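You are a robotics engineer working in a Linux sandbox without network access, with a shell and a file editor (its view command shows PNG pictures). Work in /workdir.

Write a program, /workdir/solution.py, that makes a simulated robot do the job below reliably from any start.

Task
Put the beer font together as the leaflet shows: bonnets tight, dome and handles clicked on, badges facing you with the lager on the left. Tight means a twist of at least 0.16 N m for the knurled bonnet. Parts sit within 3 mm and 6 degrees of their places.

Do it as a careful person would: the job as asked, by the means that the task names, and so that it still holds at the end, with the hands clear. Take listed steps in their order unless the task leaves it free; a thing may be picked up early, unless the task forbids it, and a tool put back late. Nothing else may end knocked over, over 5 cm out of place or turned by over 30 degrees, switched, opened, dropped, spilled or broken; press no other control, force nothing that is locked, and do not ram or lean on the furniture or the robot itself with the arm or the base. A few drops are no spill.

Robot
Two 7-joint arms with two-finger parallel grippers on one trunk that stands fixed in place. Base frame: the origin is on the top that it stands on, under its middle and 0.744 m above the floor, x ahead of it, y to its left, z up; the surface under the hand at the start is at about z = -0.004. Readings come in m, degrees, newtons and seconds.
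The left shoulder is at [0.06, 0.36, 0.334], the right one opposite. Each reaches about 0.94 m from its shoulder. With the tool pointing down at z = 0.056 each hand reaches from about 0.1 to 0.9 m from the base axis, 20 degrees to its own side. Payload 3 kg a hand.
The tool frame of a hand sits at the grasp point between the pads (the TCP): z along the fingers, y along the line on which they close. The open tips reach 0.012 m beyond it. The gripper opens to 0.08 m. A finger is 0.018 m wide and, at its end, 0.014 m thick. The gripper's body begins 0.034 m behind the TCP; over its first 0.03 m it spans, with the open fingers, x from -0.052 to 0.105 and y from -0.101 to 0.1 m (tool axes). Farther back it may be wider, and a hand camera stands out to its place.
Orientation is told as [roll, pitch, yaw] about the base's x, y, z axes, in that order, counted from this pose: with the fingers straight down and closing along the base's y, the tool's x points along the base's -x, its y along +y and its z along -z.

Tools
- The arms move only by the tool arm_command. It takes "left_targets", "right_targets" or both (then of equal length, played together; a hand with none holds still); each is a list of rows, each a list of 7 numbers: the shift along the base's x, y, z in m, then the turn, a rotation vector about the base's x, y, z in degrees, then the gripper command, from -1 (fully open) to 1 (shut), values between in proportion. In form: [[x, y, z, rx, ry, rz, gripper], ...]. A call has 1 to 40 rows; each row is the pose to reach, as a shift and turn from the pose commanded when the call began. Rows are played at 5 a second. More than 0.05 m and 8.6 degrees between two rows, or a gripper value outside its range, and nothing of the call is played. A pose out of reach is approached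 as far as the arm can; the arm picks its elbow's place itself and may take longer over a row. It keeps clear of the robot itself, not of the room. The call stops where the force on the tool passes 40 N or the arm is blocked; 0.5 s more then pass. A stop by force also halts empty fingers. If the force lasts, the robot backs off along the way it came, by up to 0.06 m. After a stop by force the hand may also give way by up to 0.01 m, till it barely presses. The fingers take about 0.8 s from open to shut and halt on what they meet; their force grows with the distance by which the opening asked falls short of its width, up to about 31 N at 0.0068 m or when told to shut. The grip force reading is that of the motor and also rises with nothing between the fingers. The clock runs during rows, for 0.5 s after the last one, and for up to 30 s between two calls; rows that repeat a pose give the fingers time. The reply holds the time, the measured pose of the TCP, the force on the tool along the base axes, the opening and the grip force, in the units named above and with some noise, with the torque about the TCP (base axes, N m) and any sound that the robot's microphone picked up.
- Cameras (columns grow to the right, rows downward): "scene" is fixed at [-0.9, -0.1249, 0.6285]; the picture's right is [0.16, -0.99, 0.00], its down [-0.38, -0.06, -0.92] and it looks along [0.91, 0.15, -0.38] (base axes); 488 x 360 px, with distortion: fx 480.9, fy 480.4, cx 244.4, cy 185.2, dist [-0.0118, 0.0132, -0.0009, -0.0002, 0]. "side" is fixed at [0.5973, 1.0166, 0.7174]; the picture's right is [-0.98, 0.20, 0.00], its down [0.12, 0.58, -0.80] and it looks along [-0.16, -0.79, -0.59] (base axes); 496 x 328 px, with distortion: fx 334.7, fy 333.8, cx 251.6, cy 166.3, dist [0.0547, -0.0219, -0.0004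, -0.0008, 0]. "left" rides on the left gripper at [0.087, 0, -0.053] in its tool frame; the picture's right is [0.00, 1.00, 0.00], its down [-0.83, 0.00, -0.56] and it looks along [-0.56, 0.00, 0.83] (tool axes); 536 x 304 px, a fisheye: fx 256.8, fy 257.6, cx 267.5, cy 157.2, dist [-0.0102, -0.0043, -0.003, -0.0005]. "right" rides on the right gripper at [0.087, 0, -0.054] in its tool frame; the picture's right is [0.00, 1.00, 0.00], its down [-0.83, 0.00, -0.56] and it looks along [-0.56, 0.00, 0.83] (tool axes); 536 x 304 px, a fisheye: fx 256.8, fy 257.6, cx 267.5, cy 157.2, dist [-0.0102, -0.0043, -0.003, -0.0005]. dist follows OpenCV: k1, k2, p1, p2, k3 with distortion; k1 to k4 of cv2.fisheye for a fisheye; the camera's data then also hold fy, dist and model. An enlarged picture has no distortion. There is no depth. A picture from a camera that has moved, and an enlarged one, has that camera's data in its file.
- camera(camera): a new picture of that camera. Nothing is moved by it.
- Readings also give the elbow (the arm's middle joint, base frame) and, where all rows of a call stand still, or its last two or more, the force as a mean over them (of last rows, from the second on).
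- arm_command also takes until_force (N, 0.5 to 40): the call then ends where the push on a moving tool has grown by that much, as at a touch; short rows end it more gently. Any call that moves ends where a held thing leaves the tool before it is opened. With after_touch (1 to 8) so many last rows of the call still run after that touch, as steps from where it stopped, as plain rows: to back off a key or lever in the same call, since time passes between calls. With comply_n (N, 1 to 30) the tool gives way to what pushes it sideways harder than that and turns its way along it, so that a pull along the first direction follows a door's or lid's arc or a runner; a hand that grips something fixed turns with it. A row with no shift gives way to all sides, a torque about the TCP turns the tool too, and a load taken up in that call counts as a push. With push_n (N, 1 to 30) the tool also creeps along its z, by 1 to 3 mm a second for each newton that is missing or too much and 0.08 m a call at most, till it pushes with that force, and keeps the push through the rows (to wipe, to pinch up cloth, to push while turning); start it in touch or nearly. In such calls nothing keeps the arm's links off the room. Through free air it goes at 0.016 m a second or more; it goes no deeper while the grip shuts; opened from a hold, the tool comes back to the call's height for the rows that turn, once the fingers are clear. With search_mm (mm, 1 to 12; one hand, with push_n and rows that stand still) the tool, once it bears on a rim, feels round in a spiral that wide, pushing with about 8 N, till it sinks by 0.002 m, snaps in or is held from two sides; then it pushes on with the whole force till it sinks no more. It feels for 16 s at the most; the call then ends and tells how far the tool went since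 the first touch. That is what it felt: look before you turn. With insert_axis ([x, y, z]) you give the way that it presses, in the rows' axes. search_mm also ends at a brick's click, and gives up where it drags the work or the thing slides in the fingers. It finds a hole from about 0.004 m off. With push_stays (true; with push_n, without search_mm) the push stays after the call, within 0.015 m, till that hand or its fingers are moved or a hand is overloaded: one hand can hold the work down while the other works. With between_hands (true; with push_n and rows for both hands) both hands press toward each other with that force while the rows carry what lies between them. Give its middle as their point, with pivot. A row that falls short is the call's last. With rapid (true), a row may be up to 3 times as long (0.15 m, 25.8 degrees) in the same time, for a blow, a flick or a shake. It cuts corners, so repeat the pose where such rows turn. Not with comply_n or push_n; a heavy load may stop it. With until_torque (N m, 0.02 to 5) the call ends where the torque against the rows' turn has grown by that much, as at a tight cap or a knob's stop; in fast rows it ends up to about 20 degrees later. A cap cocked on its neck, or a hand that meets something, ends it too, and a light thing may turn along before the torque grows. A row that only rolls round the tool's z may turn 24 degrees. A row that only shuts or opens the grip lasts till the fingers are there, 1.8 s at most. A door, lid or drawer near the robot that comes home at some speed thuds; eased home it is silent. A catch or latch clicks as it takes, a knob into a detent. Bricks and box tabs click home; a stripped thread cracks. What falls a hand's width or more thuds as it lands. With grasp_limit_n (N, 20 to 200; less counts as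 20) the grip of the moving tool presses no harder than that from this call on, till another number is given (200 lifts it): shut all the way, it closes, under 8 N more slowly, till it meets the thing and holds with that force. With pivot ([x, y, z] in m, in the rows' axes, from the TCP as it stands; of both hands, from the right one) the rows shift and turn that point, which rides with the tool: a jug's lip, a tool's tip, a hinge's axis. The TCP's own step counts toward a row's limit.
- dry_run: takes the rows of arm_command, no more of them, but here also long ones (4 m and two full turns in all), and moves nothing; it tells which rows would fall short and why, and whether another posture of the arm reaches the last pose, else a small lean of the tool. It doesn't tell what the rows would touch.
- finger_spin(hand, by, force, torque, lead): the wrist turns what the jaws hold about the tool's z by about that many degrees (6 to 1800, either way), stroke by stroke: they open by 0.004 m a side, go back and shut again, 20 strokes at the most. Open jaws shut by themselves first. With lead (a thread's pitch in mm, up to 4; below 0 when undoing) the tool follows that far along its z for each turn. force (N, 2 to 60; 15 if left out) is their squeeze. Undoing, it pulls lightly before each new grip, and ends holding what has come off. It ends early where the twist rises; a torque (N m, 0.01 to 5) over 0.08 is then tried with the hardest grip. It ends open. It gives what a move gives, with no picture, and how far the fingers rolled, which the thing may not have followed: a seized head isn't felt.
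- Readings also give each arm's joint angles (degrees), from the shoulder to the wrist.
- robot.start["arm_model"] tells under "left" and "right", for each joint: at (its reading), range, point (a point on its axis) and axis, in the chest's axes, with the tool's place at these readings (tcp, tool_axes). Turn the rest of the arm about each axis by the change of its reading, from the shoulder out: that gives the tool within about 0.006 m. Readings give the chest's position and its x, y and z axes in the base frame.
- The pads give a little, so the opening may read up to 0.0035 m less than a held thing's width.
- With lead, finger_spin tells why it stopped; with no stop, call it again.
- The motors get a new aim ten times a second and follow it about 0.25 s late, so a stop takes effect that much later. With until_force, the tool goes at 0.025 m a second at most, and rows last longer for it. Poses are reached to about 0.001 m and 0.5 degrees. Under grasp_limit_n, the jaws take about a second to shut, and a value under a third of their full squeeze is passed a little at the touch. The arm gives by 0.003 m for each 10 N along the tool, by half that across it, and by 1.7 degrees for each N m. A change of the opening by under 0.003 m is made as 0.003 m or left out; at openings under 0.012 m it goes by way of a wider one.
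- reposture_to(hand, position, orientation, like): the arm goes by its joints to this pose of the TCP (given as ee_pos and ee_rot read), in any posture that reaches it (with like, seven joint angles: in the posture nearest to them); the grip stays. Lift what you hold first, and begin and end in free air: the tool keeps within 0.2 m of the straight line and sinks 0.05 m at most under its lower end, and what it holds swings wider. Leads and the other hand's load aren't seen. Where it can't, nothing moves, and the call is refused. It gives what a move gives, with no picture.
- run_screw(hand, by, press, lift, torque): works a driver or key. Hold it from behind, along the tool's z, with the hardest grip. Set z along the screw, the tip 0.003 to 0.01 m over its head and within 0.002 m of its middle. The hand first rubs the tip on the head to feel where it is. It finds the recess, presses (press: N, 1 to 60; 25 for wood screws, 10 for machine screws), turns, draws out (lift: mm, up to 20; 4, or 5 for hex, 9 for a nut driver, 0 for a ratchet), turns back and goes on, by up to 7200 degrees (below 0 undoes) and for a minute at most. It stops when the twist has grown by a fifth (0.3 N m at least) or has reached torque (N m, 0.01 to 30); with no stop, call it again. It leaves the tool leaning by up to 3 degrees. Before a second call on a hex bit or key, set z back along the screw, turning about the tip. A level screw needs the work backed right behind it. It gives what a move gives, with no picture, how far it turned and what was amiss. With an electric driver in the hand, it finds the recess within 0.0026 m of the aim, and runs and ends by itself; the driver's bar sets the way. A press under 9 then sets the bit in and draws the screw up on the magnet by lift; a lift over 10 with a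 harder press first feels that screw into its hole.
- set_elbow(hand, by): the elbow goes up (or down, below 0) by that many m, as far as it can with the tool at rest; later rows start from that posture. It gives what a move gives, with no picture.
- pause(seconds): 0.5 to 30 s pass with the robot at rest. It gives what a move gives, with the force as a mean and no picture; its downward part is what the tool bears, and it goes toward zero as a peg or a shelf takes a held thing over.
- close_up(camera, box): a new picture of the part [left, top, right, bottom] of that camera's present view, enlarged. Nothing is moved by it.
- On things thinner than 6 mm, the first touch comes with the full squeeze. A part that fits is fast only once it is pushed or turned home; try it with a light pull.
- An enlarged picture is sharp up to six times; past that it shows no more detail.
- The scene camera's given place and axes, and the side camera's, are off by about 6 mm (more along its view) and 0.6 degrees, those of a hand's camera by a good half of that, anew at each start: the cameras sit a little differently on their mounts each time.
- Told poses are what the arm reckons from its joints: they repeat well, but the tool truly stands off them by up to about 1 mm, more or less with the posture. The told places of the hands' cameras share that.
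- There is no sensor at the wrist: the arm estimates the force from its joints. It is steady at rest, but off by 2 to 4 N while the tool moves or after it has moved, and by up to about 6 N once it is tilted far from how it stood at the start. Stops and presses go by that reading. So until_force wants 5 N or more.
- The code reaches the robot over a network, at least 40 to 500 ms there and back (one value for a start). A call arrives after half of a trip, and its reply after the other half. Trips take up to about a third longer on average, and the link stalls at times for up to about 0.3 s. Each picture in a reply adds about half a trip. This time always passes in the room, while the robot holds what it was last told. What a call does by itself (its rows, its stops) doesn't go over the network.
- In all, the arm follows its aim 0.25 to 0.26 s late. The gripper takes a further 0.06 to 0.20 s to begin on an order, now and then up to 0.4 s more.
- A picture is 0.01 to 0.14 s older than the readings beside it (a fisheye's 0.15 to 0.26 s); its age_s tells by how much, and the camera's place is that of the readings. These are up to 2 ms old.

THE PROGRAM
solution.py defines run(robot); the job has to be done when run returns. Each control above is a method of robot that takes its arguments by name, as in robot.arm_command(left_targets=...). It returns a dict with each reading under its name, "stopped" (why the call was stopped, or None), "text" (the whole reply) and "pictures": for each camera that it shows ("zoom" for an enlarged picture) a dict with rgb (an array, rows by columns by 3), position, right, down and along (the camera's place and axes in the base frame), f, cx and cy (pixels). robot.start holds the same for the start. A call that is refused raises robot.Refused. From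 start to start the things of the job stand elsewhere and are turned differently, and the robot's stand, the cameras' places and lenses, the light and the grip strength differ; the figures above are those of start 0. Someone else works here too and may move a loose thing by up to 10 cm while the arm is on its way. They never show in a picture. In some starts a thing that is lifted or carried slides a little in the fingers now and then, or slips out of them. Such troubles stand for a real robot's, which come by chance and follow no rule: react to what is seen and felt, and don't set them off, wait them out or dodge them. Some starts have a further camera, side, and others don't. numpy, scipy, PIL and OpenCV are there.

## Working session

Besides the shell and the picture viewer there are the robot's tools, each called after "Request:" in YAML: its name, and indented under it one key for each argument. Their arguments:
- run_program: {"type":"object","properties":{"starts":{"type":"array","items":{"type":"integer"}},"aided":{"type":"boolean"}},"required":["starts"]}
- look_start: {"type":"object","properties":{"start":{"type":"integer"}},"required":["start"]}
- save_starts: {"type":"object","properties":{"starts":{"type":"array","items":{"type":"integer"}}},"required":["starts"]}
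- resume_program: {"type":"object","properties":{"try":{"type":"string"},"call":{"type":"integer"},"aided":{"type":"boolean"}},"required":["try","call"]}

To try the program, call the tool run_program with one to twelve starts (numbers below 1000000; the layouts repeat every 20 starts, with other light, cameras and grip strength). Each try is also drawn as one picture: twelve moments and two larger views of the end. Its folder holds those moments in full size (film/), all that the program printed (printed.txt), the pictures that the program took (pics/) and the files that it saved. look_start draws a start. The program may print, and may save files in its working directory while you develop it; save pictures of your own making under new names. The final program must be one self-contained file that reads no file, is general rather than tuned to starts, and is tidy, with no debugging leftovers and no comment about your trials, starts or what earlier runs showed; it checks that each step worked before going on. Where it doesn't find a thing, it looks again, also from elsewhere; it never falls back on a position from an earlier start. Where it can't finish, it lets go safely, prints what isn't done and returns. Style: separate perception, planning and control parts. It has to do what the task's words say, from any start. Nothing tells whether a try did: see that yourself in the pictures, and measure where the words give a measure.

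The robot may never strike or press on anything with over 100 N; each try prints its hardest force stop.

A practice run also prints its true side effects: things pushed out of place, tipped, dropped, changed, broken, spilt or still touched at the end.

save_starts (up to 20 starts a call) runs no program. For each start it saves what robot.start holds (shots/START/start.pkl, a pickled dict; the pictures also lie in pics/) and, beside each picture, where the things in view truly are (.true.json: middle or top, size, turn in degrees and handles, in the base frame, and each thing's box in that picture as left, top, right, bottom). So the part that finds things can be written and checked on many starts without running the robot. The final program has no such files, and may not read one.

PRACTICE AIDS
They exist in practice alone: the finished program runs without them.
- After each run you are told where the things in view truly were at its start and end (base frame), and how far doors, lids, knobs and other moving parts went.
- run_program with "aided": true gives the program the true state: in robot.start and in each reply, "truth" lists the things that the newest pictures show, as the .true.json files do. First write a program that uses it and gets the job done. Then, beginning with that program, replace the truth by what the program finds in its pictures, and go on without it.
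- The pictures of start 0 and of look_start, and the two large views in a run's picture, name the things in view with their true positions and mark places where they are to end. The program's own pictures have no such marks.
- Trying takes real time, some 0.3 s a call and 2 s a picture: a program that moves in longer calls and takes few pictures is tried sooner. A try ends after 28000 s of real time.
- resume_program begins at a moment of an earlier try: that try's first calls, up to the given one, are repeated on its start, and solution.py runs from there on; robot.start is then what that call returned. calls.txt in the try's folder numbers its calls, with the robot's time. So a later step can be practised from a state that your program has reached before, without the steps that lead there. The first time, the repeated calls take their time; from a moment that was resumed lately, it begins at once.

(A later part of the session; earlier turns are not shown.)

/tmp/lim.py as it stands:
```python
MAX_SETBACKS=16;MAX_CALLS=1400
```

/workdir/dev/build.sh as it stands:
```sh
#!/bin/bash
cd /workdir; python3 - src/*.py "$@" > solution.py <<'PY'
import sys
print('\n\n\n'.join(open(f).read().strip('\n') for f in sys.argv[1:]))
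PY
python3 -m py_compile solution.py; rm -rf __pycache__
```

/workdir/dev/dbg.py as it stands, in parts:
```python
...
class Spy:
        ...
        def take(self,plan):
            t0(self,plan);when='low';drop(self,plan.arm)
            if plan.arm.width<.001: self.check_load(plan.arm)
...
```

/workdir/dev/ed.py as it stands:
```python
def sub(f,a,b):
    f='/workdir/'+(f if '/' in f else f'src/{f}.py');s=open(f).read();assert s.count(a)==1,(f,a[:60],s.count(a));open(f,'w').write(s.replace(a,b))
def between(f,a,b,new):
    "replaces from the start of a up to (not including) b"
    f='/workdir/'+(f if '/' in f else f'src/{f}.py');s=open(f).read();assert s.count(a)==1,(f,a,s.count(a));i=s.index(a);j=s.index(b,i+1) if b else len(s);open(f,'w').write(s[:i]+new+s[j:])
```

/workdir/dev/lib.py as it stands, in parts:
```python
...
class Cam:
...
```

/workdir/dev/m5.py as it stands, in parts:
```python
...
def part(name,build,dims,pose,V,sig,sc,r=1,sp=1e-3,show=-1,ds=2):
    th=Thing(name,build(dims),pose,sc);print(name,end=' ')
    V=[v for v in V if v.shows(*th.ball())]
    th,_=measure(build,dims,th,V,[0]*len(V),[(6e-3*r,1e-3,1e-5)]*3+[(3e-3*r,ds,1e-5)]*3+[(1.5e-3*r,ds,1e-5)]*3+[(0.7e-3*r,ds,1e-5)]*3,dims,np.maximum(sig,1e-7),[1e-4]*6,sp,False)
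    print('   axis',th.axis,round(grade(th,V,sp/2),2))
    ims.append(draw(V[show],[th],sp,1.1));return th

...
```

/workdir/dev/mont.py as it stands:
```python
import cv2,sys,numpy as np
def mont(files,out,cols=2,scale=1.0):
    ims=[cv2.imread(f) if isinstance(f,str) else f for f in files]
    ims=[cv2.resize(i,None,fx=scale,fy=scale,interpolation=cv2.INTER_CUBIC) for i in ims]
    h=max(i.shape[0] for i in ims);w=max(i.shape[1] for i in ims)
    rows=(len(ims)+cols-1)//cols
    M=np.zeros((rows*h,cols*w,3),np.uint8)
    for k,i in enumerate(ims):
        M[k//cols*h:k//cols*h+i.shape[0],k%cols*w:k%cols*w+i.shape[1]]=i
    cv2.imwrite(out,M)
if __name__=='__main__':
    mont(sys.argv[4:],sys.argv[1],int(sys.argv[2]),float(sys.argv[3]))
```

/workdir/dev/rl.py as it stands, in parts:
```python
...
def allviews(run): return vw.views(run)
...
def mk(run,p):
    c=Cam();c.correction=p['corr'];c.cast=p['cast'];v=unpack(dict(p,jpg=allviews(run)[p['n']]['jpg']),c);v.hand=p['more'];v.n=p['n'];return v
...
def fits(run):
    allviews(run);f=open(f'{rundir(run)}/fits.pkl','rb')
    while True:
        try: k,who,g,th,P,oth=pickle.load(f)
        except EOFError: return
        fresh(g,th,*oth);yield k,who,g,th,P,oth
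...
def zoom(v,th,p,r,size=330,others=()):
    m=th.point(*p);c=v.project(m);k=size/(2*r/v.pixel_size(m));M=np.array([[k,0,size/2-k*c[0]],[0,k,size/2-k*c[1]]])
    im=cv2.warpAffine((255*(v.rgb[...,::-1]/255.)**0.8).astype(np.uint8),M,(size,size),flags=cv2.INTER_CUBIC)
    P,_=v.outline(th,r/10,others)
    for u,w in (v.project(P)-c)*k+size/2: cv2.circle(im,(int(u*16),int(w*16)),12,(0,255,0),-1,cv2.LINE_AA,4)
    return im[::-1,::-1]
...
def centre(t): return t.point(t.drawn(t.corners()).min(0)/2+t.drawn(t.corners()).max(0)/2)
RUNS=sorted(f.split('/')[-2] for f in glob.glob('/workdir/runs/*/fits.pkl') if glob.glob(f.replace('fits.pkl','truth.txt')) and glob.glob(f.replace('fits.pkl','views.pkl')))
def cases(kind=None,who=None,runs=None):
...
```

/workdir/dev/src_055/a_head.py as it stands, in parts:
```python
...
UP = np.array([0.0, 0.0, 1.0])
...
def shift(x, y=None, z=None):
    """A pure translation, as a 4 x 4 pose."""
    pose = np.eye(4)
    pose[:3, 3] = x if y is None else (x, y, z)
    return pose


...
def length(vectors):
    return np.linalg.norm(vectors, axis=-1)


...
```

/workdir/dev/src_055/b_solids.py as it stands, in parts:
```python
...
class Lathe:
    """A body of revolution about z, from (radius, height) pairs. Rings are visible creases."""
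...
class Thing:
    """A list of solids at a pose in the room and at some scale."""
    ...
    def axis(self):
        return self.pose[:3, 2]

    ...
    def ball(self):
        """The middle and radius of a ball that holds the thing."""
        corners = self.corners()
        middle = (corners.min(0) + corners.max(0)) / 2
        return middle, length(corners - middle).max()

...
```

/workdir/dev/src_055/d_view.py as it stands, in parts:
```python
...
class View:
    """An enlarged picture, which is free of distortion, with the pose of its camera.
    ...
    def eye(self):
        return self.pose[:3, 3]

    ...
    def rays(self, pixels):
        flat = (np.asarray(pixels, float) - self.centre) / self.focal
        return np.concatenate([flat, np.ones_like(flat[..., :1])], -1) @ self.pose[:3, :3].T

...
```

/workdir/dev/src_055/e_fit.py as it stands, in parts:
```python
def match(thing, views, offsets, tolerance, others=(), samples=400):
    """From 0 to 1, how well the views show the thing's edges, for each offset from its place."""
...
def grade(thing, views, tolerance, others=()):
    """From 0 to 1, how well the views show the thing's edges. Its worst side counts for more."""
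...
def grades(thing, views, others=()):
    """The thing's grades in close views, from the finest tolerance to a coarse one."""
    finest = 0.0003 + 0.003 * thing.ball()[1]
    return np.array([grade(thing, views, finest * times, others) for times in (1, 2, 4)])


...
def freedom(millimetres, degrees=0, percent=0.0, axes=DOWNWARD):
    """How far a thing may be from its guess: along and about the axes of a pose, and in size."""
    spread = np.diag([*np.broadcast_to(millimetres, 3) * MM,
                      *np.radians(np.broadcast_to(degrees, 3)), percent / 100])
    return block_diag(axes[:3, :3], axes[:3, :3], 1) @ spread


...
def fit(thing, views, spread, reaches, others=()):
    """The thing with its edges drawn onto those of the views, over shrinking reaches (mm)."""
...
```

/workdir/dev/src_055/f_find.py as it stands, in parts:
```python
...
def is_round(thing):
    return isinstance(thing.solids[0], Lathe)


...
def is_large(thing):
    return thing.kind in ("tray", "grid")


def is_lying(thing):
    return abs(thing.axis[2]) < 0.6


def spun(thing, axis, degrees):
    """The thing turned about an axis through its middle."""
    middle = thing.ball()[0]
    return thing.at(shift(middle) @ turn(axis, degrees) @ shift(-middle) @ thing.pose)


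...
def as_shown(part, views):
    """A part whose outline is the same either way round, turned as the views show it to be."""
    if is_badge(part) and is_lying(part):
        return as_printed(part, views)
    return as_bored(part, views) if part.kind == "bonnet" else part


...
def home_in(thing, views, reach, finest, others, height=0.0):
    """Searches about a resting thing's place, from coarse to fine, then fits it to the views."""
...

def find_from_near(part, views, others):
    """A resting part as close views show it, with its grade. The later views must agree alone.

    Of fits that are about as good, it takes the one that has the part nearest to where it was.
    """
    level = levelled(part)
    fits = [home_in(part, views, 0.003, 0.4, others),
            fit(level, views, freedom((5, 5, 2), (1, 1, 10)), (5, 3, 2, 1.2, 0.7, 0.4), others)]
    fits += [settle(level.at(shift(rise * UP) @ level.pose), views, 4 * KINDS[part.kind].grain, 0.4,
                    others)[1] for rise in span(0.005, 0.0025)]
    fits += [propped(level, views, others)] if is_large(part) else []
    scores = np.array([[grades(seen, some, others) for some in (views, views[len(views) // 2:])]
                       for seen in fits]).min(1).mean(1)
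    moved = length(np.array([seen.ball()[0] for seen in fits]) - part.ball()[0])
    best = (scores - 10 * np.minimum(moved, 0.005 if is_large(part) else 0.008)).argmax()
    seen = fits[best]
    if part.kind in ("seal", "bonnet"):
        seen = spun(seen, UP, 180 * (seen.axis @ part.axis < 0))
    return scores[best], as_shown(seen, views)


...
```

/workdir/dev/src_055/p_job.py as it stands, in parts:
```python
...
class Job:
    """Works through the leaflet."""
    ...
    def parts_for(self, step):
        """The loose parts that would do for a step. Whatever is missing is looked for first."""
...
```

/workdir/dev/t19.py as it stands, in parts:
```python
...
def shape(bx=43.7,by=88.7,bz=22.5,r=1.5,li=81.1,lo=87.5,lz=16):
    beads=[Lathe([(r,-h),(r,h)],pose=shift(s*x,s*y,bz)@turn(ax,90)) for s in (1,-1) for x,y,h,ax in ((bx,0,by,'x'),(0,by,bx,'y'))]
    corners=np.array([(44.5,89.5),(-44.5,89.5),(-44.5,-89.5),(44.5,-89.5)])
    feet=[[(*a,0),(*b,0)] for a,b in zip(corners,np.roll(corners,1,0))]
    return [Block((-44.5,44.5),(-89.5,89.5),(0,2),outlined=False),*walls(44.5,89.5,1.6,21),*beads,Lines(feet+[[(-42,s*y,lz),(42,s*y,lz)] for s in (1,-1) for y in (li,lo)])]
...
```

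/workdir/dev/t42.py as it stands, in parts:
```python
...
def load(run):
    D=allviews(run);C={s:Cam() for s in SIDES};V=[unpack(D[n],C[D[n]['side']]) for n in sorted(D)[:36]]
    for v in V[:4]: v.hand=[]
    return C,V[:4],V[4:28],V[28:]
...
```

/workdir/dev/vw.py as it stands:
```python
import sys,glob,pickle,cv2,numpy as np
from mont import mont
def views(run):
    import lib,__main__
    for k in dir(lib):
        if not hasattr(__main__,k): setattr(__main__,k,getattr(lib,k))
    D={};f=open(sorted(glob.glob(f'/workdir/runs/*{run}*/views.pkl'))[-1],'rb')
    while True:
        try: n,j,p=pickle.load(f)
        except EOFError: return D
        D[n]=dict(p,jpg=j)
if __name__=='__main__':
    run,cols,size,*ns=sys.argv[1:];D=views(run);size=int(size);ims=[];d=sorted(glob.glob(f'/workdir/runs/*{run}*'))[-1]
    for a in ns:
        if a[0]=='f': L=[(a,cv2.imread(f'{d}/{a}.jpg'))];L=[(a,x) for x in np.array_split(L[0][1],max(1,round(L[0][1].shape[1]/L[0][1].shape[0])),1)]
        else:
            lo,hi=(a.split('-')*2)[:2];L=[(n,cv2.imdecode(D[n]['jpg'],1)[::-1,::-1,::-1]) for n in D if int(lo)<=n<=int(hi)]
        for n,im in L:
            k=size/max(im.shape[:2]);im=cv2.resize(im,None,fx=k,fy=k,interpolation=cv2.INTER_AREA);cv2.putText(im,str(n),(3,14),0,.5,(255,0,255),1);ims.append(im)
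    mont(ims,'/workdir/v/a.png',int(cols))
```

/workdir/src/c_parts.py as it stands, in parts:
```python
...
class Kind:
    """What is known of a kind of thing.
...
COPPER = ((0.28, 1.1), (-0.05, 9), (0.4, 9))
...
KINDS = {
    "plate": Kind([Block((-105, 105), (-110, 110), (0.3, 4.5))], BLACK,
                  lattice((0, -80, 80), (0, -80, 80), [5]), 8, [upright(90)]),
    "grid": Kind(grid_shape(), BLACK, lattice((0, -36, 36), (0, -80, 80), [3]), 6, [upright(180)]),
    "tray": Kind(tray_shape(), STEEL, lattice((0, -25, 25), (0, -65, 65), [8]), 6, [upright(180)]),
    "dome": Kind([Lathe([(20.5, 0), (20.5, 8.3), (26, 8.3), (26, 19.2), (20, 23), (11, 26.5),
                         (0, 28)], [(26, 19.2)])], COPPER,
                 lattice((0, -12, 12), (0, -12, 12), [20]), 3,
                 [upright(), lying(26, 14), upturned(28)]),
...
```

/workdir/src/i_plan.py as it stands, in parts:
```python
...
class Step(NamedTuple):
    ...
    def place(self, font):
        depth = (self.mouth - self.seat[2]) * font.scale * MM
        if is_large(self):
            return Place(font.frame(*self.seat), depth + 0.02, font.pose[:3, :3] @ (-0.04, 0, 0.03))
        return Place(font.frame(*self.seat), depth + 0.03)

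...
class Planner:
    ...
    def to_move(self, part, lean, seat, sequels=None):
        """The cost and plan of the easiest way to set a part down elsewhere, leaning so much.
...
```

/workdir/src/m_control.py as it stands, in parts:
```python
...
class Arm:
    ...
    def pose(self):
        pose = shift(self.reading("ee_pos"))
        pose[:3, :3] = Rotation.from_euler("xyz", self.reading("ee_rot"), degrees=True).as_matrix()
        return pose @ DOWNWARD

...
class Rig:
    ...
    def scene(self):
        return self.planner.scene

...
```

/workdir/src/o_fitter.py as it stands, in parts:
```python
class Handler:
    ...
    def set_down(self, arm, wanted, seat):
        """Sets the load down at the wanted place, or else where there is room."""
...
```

```bash
cd /workdir/dev; cat lib.py | head -40; cat > u1.py <<'PY'
from rl import *
import json,sys,__main__,lib
for k in dir(lib):
    if not hasattr(__main__,k): setattr(__main__,k,getattr(lib,k))
def sc(seen,V,oth): return np.array([grades(seen, some, oth) for some in (V, V[len(V)//2:])]).min(0).mean()
def flip(th,V,oth): return home_in(spun(th,th.pose[:3,0],180),V,0.006,0.4,oth,0.003)
runs=sorted(f.split('/')[-2] for f in glob.glob('/workdir/runs/0[456]*/fits.pkl') if glob.glob(f.replace('fits.pkl','views.pkl')))
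runs=runs[int(sys.argv[1])::2]
out=[]
for run in runs:
    try:
        for k,w,g,th,P,oth in fits(run):
            if w=='inspect' and th.kind in('dome','piston','handle') and not is_lying(th):
                V=[mk(run,p) for p in P];f=flip(th,V,oth)
                out.append((run,k,th.kind,round(th.axis[2],2),round(sc(th,V,oth),3),round(sc(f,V,oth),3)))
    except Exception as e: print('skip',run,repr(e))
    allviews.cache_clear()
pickle.dump(out,open(f'/tmp/u1_{sys.argv[1]}.pkl','wb'))
PY
time (python3 u1.py 0 & python3 u1.py 1; wait); python3 - <<'PY'
import pickle,numpy as np
o=sum((pickle.load(open(f'/tmp/u1_{i}.pkl','rb')) for i in (0,1)),[])
for kind in('dome','piston','handle'):
    c=[x for x in o if x[2]==kind];d=np.array([x[5]-x[4] for x in c]);print(kind,len(c),np.percentile(d,[0,5,50,95,100]).round(3))
    for x in sorted(c,key=lambda x:x[4]-x[5])[:5]: print('  ',*x)
PY
```

```text
import os
os.environ["OMP_NUM_THREADS"]=os.environ["OPENBLAS_NUM_THREADS"]="1"
import glob,os
for _f in sorted(glob.glob('/workdir/src/*.py')):
    exec(compile(open(_f).read(),_f,'exec'),globals())
import pickle
from mont import mont
class Cam:
    def __init__(s): s.correction=np.eye(4);s.cast=np.array([1,.9,.8])
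def draw(view,things,spacing=1.5e-3,scale=1,flip=True,color=(0,255,0)):
    im=cv2.resize(view.rgb[...,::-1],None,fx=scale,fy=scale,interpolation=cv2.INTER_CUBIC)
    for t in things:
        P,_=view.outline(t,spacing)
        for u,v in (view.project(P)+0.5)*scale-0.5:
            cv2.circle(im,(int(u*16),int(v*16)),8,color,-1,cv2.LINE_AA,4)
    return im[::-1,::-1].copy() if flip else im
def unpack(p,cam):
    rgb=cv2.imdecode(p['jpg'],1);T=p['told']
    pic=dict(rgb=rgb,f=p['f'],cx=p['cx'],cy=p['cy'],position=T[:3,3],right=T[:3,0],down=T[:3,1],along=T[:3,2])
    v=View(pic,cam,*p['hand']);v.side=p['side']
    return v
np.set_printoptions(suppress=True,linewidth=170,precision=3)
def crops(V,th,n=3,size=260,others=(),dots=True,grow=1.5):
    m,r=th.ball();out=[]
    V=sorted([v for v in V if v.seen(v.project(m)[None])[0]>0],key=lambda v:v.pixel_size(m)-v.contains(v.project(m),r/v.pixel_size(m)))
    for v in V[:n]:
        c=v.project(m);k=size/(2*grow*r/v.pixel_size(m));M=np.array([[k,0,size/2-k*c[0]],[0,k,size/2-k*c[1]]])
        im=cv2.warpAffine((255*(v.rgb[...,::-1]/255.)**0.7).astype(np.uint8),M,(size,size),flags=cv2.INTER_CUBIC)
        P,_=v.outline(th,r/12,others)
        if dots:
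          for u,w in (v.project(P)-c)*k+size/2: cv2.circle(im,(int(u*16),int(w*16)),10,(0,255,0),-1,cv2.LINE_AA,4)
        out.append(im[::-1,::-1])
    return out+[np.zeros((size,size,3),np.uint8)]*(n-len(out))
dome 86 [-0.443 -0.407 -0.315 -0.152  0.028]
   048_start106 47 dome 1.0 -0.003 0.025
   059_start149 45 dome 1.0 -0.013 -0.017
   061_start154 56 dome 1.0 0.583 0.45
   043_start94 50 dome 1.0 0.559 0.412
   054_start134 51 dome 1.0 0.527 0.378
piston 170 [-0.473 -0.393 -0.309 -0.221  0.011]
   041_start79 23 piston 1.0 0.063 0.074
   048_start108 40 piston -1.0 0.243 0.24
   048_start108 41 piston 1.0 0.15 0.074
   048_start108 39 piston 1.0 0.201 0.043
   059_start143 24 piston 1.0 0.323 0.125
handle 4 [-0.292 -0.283 -0.201 -0.157 -0.155]
   055_start129 60 handle 1.0 0.556 0.401
   062_start169 62 handle 1.0 0.616 0.448
   043_start89 56 handle 1.0 0.661 0.427
   059_start149 61 handle 1.0 0.719 0.427
real	0m21.982s
user	0m37.373s
sys	0m1.502s
```

```bash
cd /workdir/dev; cat > u2.py <<'PY'
from rl import *
import json
d='/workdir/runs/066_start171/'
pc=[int(c[0]) for c in (l.split() for l in open(d+'calls.txt')) if c[3]=='close_up']
m=dict(zip(pc,sorted(glob.glob(d+'pics/*_zoom.png'))))
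def view(n):
    p=json.load(open(m[n][:-3]+'json'));p['rgb']=cv2.imread(m[n])[...,::-1].copy();v=View(p,Cam(),np.eye(4),.06);v.hand=[];return v
def sc(seen,V,oth=()): return np.array([grades(seen, some, oth) for some in (V, V[len(V)//2:])]).min(0).mean()
def guess(v,z,px=None):
    r=v.rays(np.array(v.rgb.shape[1::-1])/2 if px is None else px);c=v.eye+r*(z-v.eye[2])/r[2]
    return Thing('dome',KINDS['dome'].solids,shift(c-.0137*UP),.977)
if __name__=='__main__':
  T=[]
  for ns,z in(((538,541),.008),((573,576),.232),((591,594),.232),((608,611),.232),((508,511),.008)):
    V=[view(n) for n in ns];g=guess(V[-1],z)
    s,th=find_from_near(g,V,[]);f=home_in(spun(th,th.pose[:3,0],180),V,0.006,0.4,[],0.003)
    print(ns,s,th.axis[2].round(2),th.ball()[0],sc(f,V),f.ball()[0])
    T.append(np.vstack([zoom(V[-1],t,(0,0,14),.035,260) for t in(th,f)]))
  cv2.imwrite('../v/a.png',np.hstack(T))
PY
python3 u2.py
```

```text
(538, 541) 0.46819870467918673 1.0 [0.532 0.542 0.009] 0.6354130796534828 [0.532 0.542 0.008]
(573, 576) 0.18201005032271209 1.0 [0.431 0.098 0.231] 0.18509498894749296 [0.428 0.094 0.227]
(591, 594) 0.39562001692336674 1.0 [0.421 0.089 0.234] 0.41006409903916 [0.421 0.089 0.232]
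(608, 611) 0.38473364858329046 1.0 [0.421 0.089 0.234] 0.3936460410000106 [0.42  0.089 0.232]
(508, 511) 0.7469633353533188 1.0 [0.373 0.454 0.009] 0.4539186690237234 [0.373 0.454 0.008]
```

View /workdir/v/a.png

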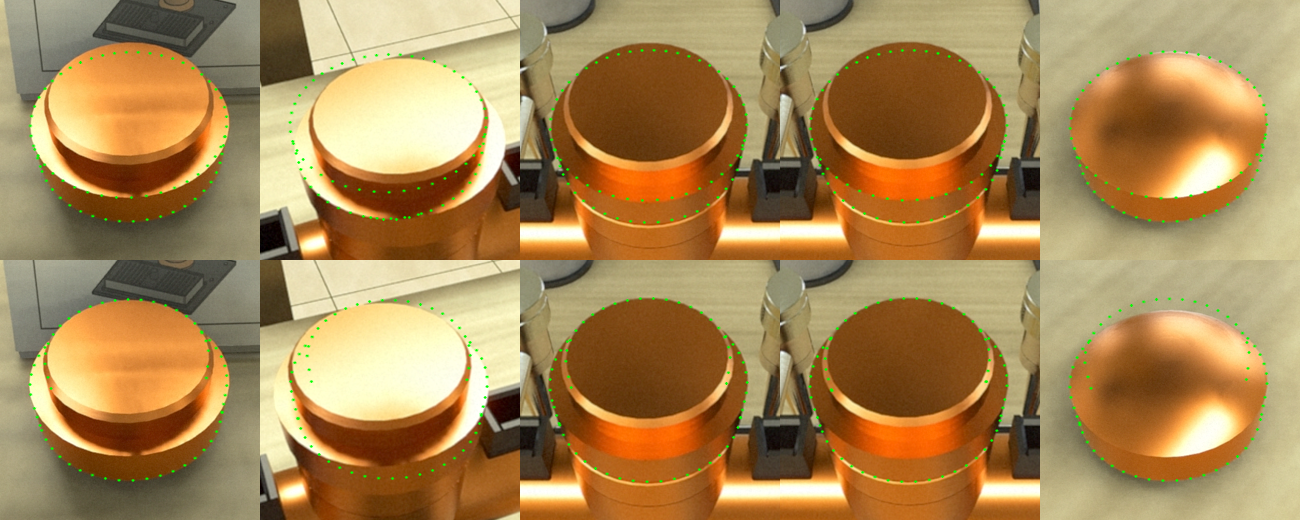

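```bash
cd /workdir; sed -n 1,217p src/b_solids.py | sed -n '/^class Lathe/,/^class Lines/p;/    def outline(self, eye, spacing, o/,$p' | head -120
```

```text
class Lathe:
    """A body of revolution about z, from (radius, height) pairs. Rings are visible creases."""

    def __init__(self, profile, rings=(), pose=None, outlined=True):
        self.profile = np.array(profile, float)
        self.rings = rings
        self.pose = np.eye(4) if pose is None else pose
        self.into = np.linalg.inv(self.pose)
        self.outlined = outlined
        self.cones = [(*a, *b) for a, b in zip(self.profile, self.profile[1:]) if b[1] > a[1]]

    @staticmethod
    def circle(radius, height, spacing):
        angles = np.linspace(0, 2 * math.pi, max(12, int(2 * math.pi * radius / spacing)), False)
        outward = np.stack([np.cos(angles), np.sin(angles), 0 * angles], 1)
        return outward * radius + height * UP, np.cross(UP, outward), outward

    def edges(self, eye, spacing):
        """Yields the points and directions of the edges that may show from the eye."""
        for radius, height in self.rings:
            yield self.circle(radius, height, spacing)[:2]
        if not self.outlined:
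            return
        closed = np.vstack([[0, self.profile[0, 1]], self.profile, [0, self.profile[-1, 1]]])
        for before, corner, after in zip(closed, closed[1:], closed[2:]):
            if corner[0] > 0 and tuple(corner) not in self.rings:
                points, along, outward = self.circle(*corner, spacing)
                faces = [((outward * side[1] - UP * side[0]) * (eye - points)).sum(1) > 0
                         for side in (corner - before, after - corner)]
                yield points[faces[0] != faces[1]], along[faces[0] != faces[1]]
        for r0, z0, r1, z1 in self.cones:
            cosine = (r0 + (r1 - r0) * (eye[2] - z0) / (z1 - z0)) / max(length(eye[:2]), 1e-6)
            for sign in (-1, 1) if abs(cosine) < 1 else ():
                angle = math.atan2(eye[1], eye[0]) + sign * math.acos(cosine)
                outward = np.array([math.cos(angle), math.sin(angle), 0])
                yield line_points(outward * r0 + UP * z0, outward * r1 + UP * z1, spacing)

    def hides(self, points, eye, skin):
        """Which points have this body, grown by skin, between them and the eye."""
        hidden = np.zeros(len(points), bool)
        ray = eye - points
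        rise = np.where(np.abs(ray[:, 2]) < 1e-9, 1e-9, ray[:, 2])
        for r0, z0, r1, z1 in self.cones:
            ends = (np.array([[z0 - skin], [z1 + skin]]) - points[:, 2]) / rise
            first, last = np.maximum(ends.min(0), 0), np.minimum(ends.max(0), 1)
            slope = (r1 - r0) / (z1 - z0)
            radius, growth = r0 + skin + slope * (points[:, 2] - z0), slope * rise
            a = (ray[:, :2] ** 2).sum(1) - growth ** 2
            b = (ray[:, :2] * points[:, :2]).sum(1) - radius * growth
            c = (points[:, :2] ** 2).sum(1) - radius ** 2
            for t in (first, last, np.clip(-b / np.maximum(a, 1e-9), first, last)):
                hidden |= (first < last) & (a * t * t + 2 * b * t + c < 0)
        return hidden

    def distance(self, points):
        radius, height = length(points[:, :2]), points[:, 2]
        nearest = np.full(len(points), np.inf)
        for r0, z0, r1, z1 in self.cones:
            level = np.clip(height, z0, z1)
            aside = np.maximum(radius - r0 - (r1 - r0) * (level - z0) / (z1 - z0), 0)
            nearest = np.minimum(nearest, np.hypot(aside, height - level))
        return nearest

    def corners(self):
        radius = self.profile[:, 0].max()
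        return lattice((-radius, radius), (-radius, radius), self.profile[[0, -1], 1])

    def surface(self, spacing):
        levels = [np.linspace((r0, z0), (r1, z1), int((z1 - z0) / spacing) + 2)
                  for r0, z0, r1, z1 in self.cones]
        return np.vstack([self.circle(*level, spacing)[0]
                          for level in np.unique(np.vstack(levels), axis=0)])


class Block:
    """A box between two values on each axis. With rim, the edges of its top always show."""

    def __init__(self, xs, ys, zs, rim=False, pose=None, outlined=True):
        self.bounds = np.sort(np.array([xs, ys, zs], float), 1).T
        self.rim = rim
        self.pose = np.eye(4) if pose is None else pose
        self.into = inverse(self.pose)
        self.outlined = outlined

    def edges(self, eye, spacing):
        facing = np.array([eye < self.bounds[0], eye > self.bounds[1]])
        for (along, u, v), i, j in itertools.product(((0, 1, 2), (1, 0, 2), (2, 0, 1)),
                                                     (0, 1), (0, 1)):
            on_rim = self.rim and along != 2 and j == 1
            if on_rim or (self.outlined and facing[i, u] != facing[j, v]):
                ends = self.bounds.copy()
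                ends[:, u], ends[:, v] = self.bounds[i, u], self.bounds[j, v]
                yield line_points(ends[0], ends[1], spacing)

    def hides(self, points, eye, skin):
        ray = eye - points
        grown = self.bounds + np.array([[-skin], [skin]])
        ends = (grown[:, None] - points) / np.where(np.abs(ray) < 1e-9, 1e-9, ray)
        return np.maximum(ends.min(0).max(1), 0) < np.minimum(ends.max(0).min(1), 1)

    def distance(self, points):
        return length(points - np.clip(points, *self.bounds))

    def corners(self):
        return lattice(*self.bounds.T)

    def surface(self, spacing):
        points = lattice(*(np.linspace(a, b, int((b - a) / spacing) + 2) for a, b in self.bounds.T))
        return points[(points[:, None] == self.bounds).any((1, 2))]


class Lines:
    def outline(self, eye, spacing, others=()):
        """The points and directions of the edges that show from the eye."""
        points, along = [np.zeros((0, 3))], [np.zeros((0, 3))]
        for solid in self.solids:
            for edge in solid.edges(apply(solid.into, self.drawn(eye)), spacing / MM):
                points.append(self.point(apply(solid.pose, edge[0])))
                along.append(edge[1] @ (self.pose @ solid.pose)[:3, :3].T)
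        points, along = np.vstack(points), np.vstack(along)
```

```bash
cd /workdir/dev; python3 - <<'PY'
from ed import *
sub('c_parts','''    "dome": Kind([Lathe([(20.5, 0), (20.5, 8.3), (26, 8.3), (26, 19.2), (20, 23), (11, 26.5),
                         (0, 28)], [(26, 19.2)])], COPPER,
''','''    "dome": Kind([Lathe([(19.2, 0), (20.5, 1.3), (20.5, 8.3), (26, 8.3), (26, 19.2), (20, 23),
                         (11, 26.5), (0, 28)], [(19.2, 0), (26, 8.3), (26, 19.2)])], COPPER,
''')
sub('f_find','''def find_from_near(part, views, others):
    """A resting part as close views show it, with its grade. The later views must agree alone.
''','''def near_grade(part, views, others):
    """A part's grade in close views. The later ones of them must agree alone."""
    later = views[len(views) // 2:]
    return np.minimum(grades(part, views, others), grades(part, later, others)).mean()


def right_end_up(part, views, others):
    """A round part that stands, on the end that close views show it to stand on."""
    flipped = home_in(spun(part, part.pose[:3, 0], 180), views, 0.006, 0.4, others, 0.003)
    gain = near_grade(flipped, views, others) - near_grade(part, views, others)
    return flipped if gain > 0.03 else part


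def find_from_near(part, views, others):
    """A resting part as close views show it, with its grade.
''')
sub('f_find','''    scores = np.array([[grades(seen, some, others) for some in (views, views[len(views) // 2:])]
                       for seen in fits]).min(1).mean(1)
    moved = length(np.array([seen.ball()[0] for seen in fits]) - part.ball()[0])
    best = (scores - 10 * np.minimum(moved, 0.005 if is_large(part) else 0.008)).argmax()
    seen = fits[best]
    if part.kind in ("seal", "bonnet"):
        seen = spun(seen, UP, 180 * (seen.axis @ part.axis < 0))
    return scores[best], as_shown(seen, views)
''','''    scores = np.array([near_grade(seen, views, others) for seen in fits])
    moved = length(np.array([seen.ball()[0] for seen in fits]) - part.ball()[0])
    seen = fits[(scores - 10 * np.minimum(moved, 0.005 if is_large(part) else 0.008)).argmax()]
    if part.kind in ("seal", "bonnet"):
        seen = spun(seen, UP, 180 * (seen.axis @ part.axis < 0))
    elif is_round(seen) and not is_lying(seen):
        seen = right_end_up(seen, views, others)
    return near_grade(seen, views, others), as_shown(seen, views)
''')
PY
python3 u2.py; (python3 u1.py 0 & python3 u1.py 1; wait); python3 - <<'PY'
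import pickle,numpy as np
o=sum((pickle.load(open(f'/tmp/u1_{i}.pkl','rb')) for i in (0,1)),[])
for kind in('dome',):
    c=[x for x in o if x[2]==kind];d=np.array([x[5]-x[4] for x in c]);print(kind,len(c),np.percentile(d,[0,5,50,95,100]).round(3),np.percentile([x[4] for x in c],[3,5,50]))
    for x in sorted(c,key=lambda x:x[4]-x[5])[:5]: print('  ',*x)
PY
```

```text
(538, 541) 0.4684845479935847 1.0 [0.532 0.542 0.009] 0.48899796722927985 [0.532 0.543 0.01 ]
(573, 576) 0.38776281153488706 -1.0 [0.421 0.099 0.234] 0.22773243739339755 [0.421 0.099 0.234]
(591, 594) 0.4749086058410768 -1.0 [0.421 0.089 0.234] 0.41404117801364676 [0.421 0.089 0.234]
(608, 611) 0.46841931379760643 -1.0 [0.421 0.089 0.234] 0.3861263721263744 [0.421 0.089 0.234]
(508, 511) 0.7482142702779484 1.0 [0.373 0.454 0.009] 0.43709772079224996 [0.373 0.454 0.008]
dome 86 [-0.506 -0.384 -0.314 -0.254  0.018] [0.55165 0.56325 0.6905 ]
   048_start106 47 dome 1.0 -0.003 0.015
   059_start149 45 dome 1.0 -0.013 -0.008
   061_start158 44 dome 1.0 0.648 0.44
   043_start94 50 dome 1.0 0.561 0.313
   062_start167 74 dome 1.0 0.631 0.377
```

View /workdir/v/a.png

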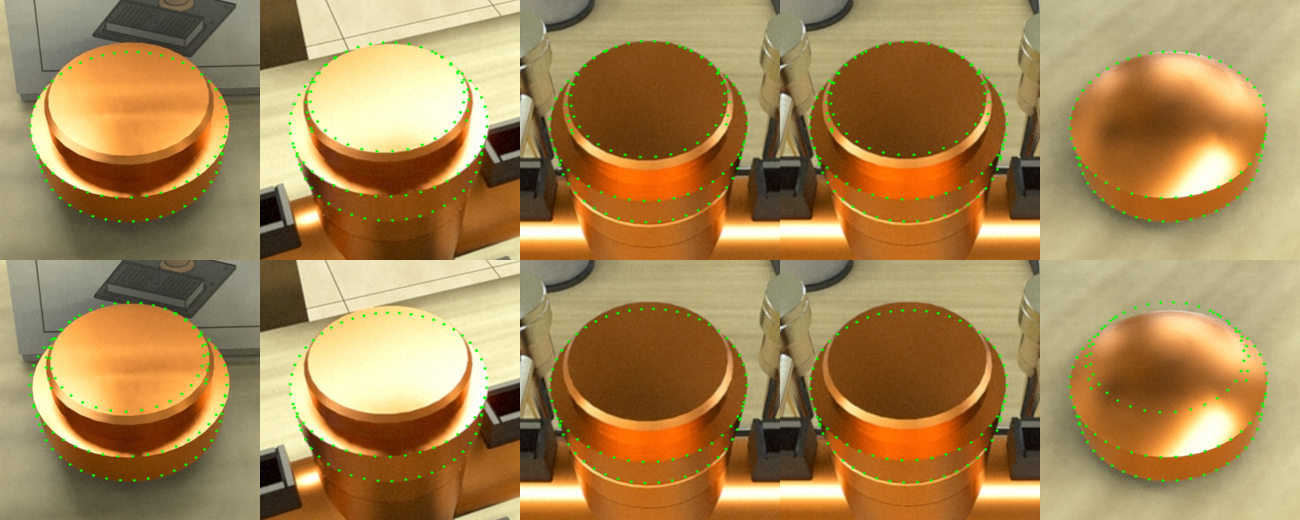

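```bash
cd /workdir/dev; cat > u3.py <<'PY'
from u2 import *
T=[]
for ns,z in(((538,541),.008),((573,576),.232),((591,594),.232),((602,),.232),((566,),.232),((585,),.232)):
    V=[view(n) for n in ns];g=guess(V[-1],z);g=spun(g,(1,0,0),180)
    band=Thing('dome',[Lathe([(26,8.3),(26,19.2)],[(26,8.3)]),Lathe([(20.5,0),(20.5,8.3)],outlined=False)],g.pose,g.scale)
    band=home_in(band,V[-1:],.012,.4,[],0.003);band=fit(band,V[-1:],freedom(5,.5),(1,.7,.4,.3))
    res=[]
    for r in np.arange(17,23,.2):
        for h in np.arange(-2,4,.2):
            t=Thing('r',[Lathe([(r,h)],[(r,h)],outlined=False)],band.pose,band.scale)
            res.append((match(t,V[-1:],np.zeros((1,3)),.0003)[0],r,h))
    res=np.array(sorted(res,reverse=True));a=res[0];b=next(x for x in res if length(x[1:]-a[1:])>1.2)
    print(ns,round(sc(band,V[-1:]),2),a,b)
    th=Thing('d',band.solids[:1]+[Lathe([tuple(x[1:])],[tuple(x[1:])],outlined=False) for x in(a,b)],band.pose,band.scale)
    T.append(zoom(V[-1],th,(0,0,12),.032,400))
cv2.imwrite('../v/a.png',np.hstack(T[:1]+T[3:5]))
PY
python3 u3.py
```

```text
(538, 541) 0.73 [ 0.652 20.     0.2  ] [ 0.634 21.4    1.8  ]
(573, 576) 0.31 [ 0.056 17.2    1.2  ] [ 0.055 19.6    3.   ]
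(591, 594) 0.3 [ 0.145 17.     3.2  ] [ 0.077 18.2    3.8  ]
(602,) 0.3 [ 0.182 17.     3.   ] [ 0.168 18.     3.8  ]
(566,) 0.35 [ 0.063 17.2    1.6  ] [ 0.063 18.4    2.8  ]
(585,) 0.3 [ 0.062 20.6    3.4  ] [ 0.061 17.4    1.   ]
```

View /workdir/v/a.png

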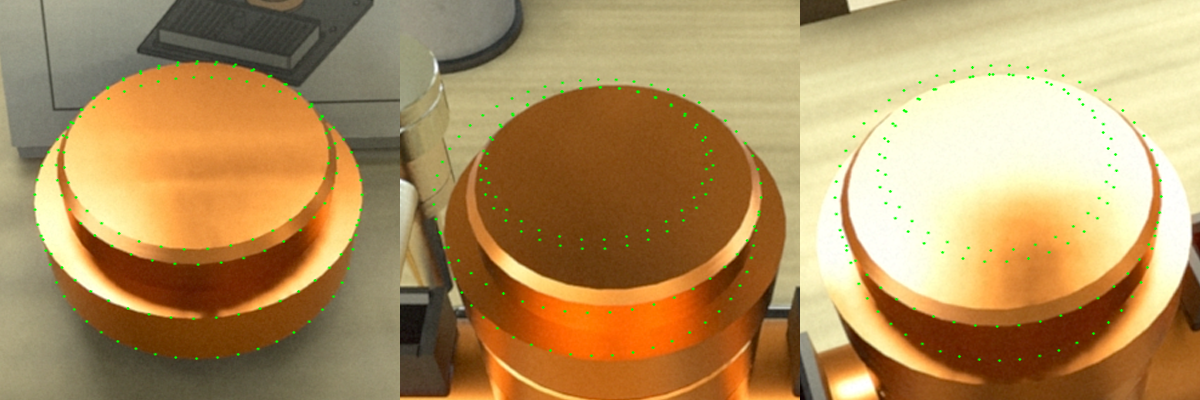

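```bash
cd /workdir/dev; python3 - <<'PY'
from ed import *
sub('c_parts','''[(19.2, 0), (20.5, 1.3), (20.5, 8.3), (26, 8.3), (26, 19.2), (20, 23),
                         (11, 26.5), (0, 28)], [(19.2, 0), (26, 8.3), (26, 19.2)])]''','''[(20, 0), (21.4, 1.6), (21.4, 8.3), (26, 8.3), (26, 19.2), (20, 23),
                         (11, 26.5), (0, 28)], [(20, 0), (26, 8.3), (26, 19.2)])]''')
PY
python3 u2.py; (python3 u1.py 0 & python3 u1.py 1; wait); python3 - <<'PY'
import pickle,numpy as np
o=sum((pickle.load(open(f'/tmp/u1_{i}.pkl','rb')) for i in (0,1)),[])
for kind in('dome',):
    c=[x for x in o if x[2]==kind];d=np.array([x[5]-x[4] for x in c]);print(kind,len(c),np.percentile(d,[0,5,50,95,100]).round(3),np.percentile([x[4] for x in c],[3,5,50]))
    for x in sorted(c,key=lambda x:x[4]-x[5])[:5]: print('  ',*x)
PY
cat > /tmp/exp.py <<'PY'
SKIP=('drip tray','drip grid','left seal','left piston','left bonnet','right seal','right piston','right bonnet');STOP_AT='lager badge'
_m0=Job.move_for
def _move_for(self,step,done=[]):
    if step.kind=='dome' and not done:
        part=self.parts_for(step)[0];seat=step.place(self.rig.scene.font)
        plan=self.rig.planner.to_move(part,135,seat)[1]
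        print('FLIP',plan and plan.hold.cost)
        self.fitter.take(plan);self.fitter.set_down(plan.arm,plan.stopover,seat);done.append(1);return False
    return _m0(self,step)
Job.move_for=_move_for
PY
cd /workdir; dev/build.sh /tmp/lim.py /tmp/exp.py dev/dbg.py
```

```text
(538, 541) 0.6185339684452916 -1.0 [0.532 0.542 0.009] 0.47156972500942224 [0.532 0.542 0.009]
(573, 576) 0.43659764844904175 -1.0 [0.421 0.099 0.233] 0.22017605501329107 [0.421 0.099 0.234]
(591, 594) 0.5123297783863987 -1.0 [0.421 0.089 0.233] 0.41452544807617003 [0.421 0.089 0.234]
(608, 611) 0.5047933745543559 -1.0 [0.421 0.089 0.233] 0.38513587407307687 [0.421 0.089 0.234]
(508, 511) 0.7482142702779484 1.0 [0.373 0.454 0.009] 0.41581485488029785 [0.373 0.454 0.008]
dome 86 [-0.534 -0.433 -0.344 -0.263  0.017] [0.5572 0.5765 0.6905]
   048_start106 47 dome 1.0 -0.003 0.014
   059_start149 45 dome 1.0 -0.013 -0.008
   061_start158 44 dome 1.0 0.648 0.4
   041_start78 42 dome 1.0 0.704 0.444
   056_start138 42 dome 1.0 0.653 0.39
```

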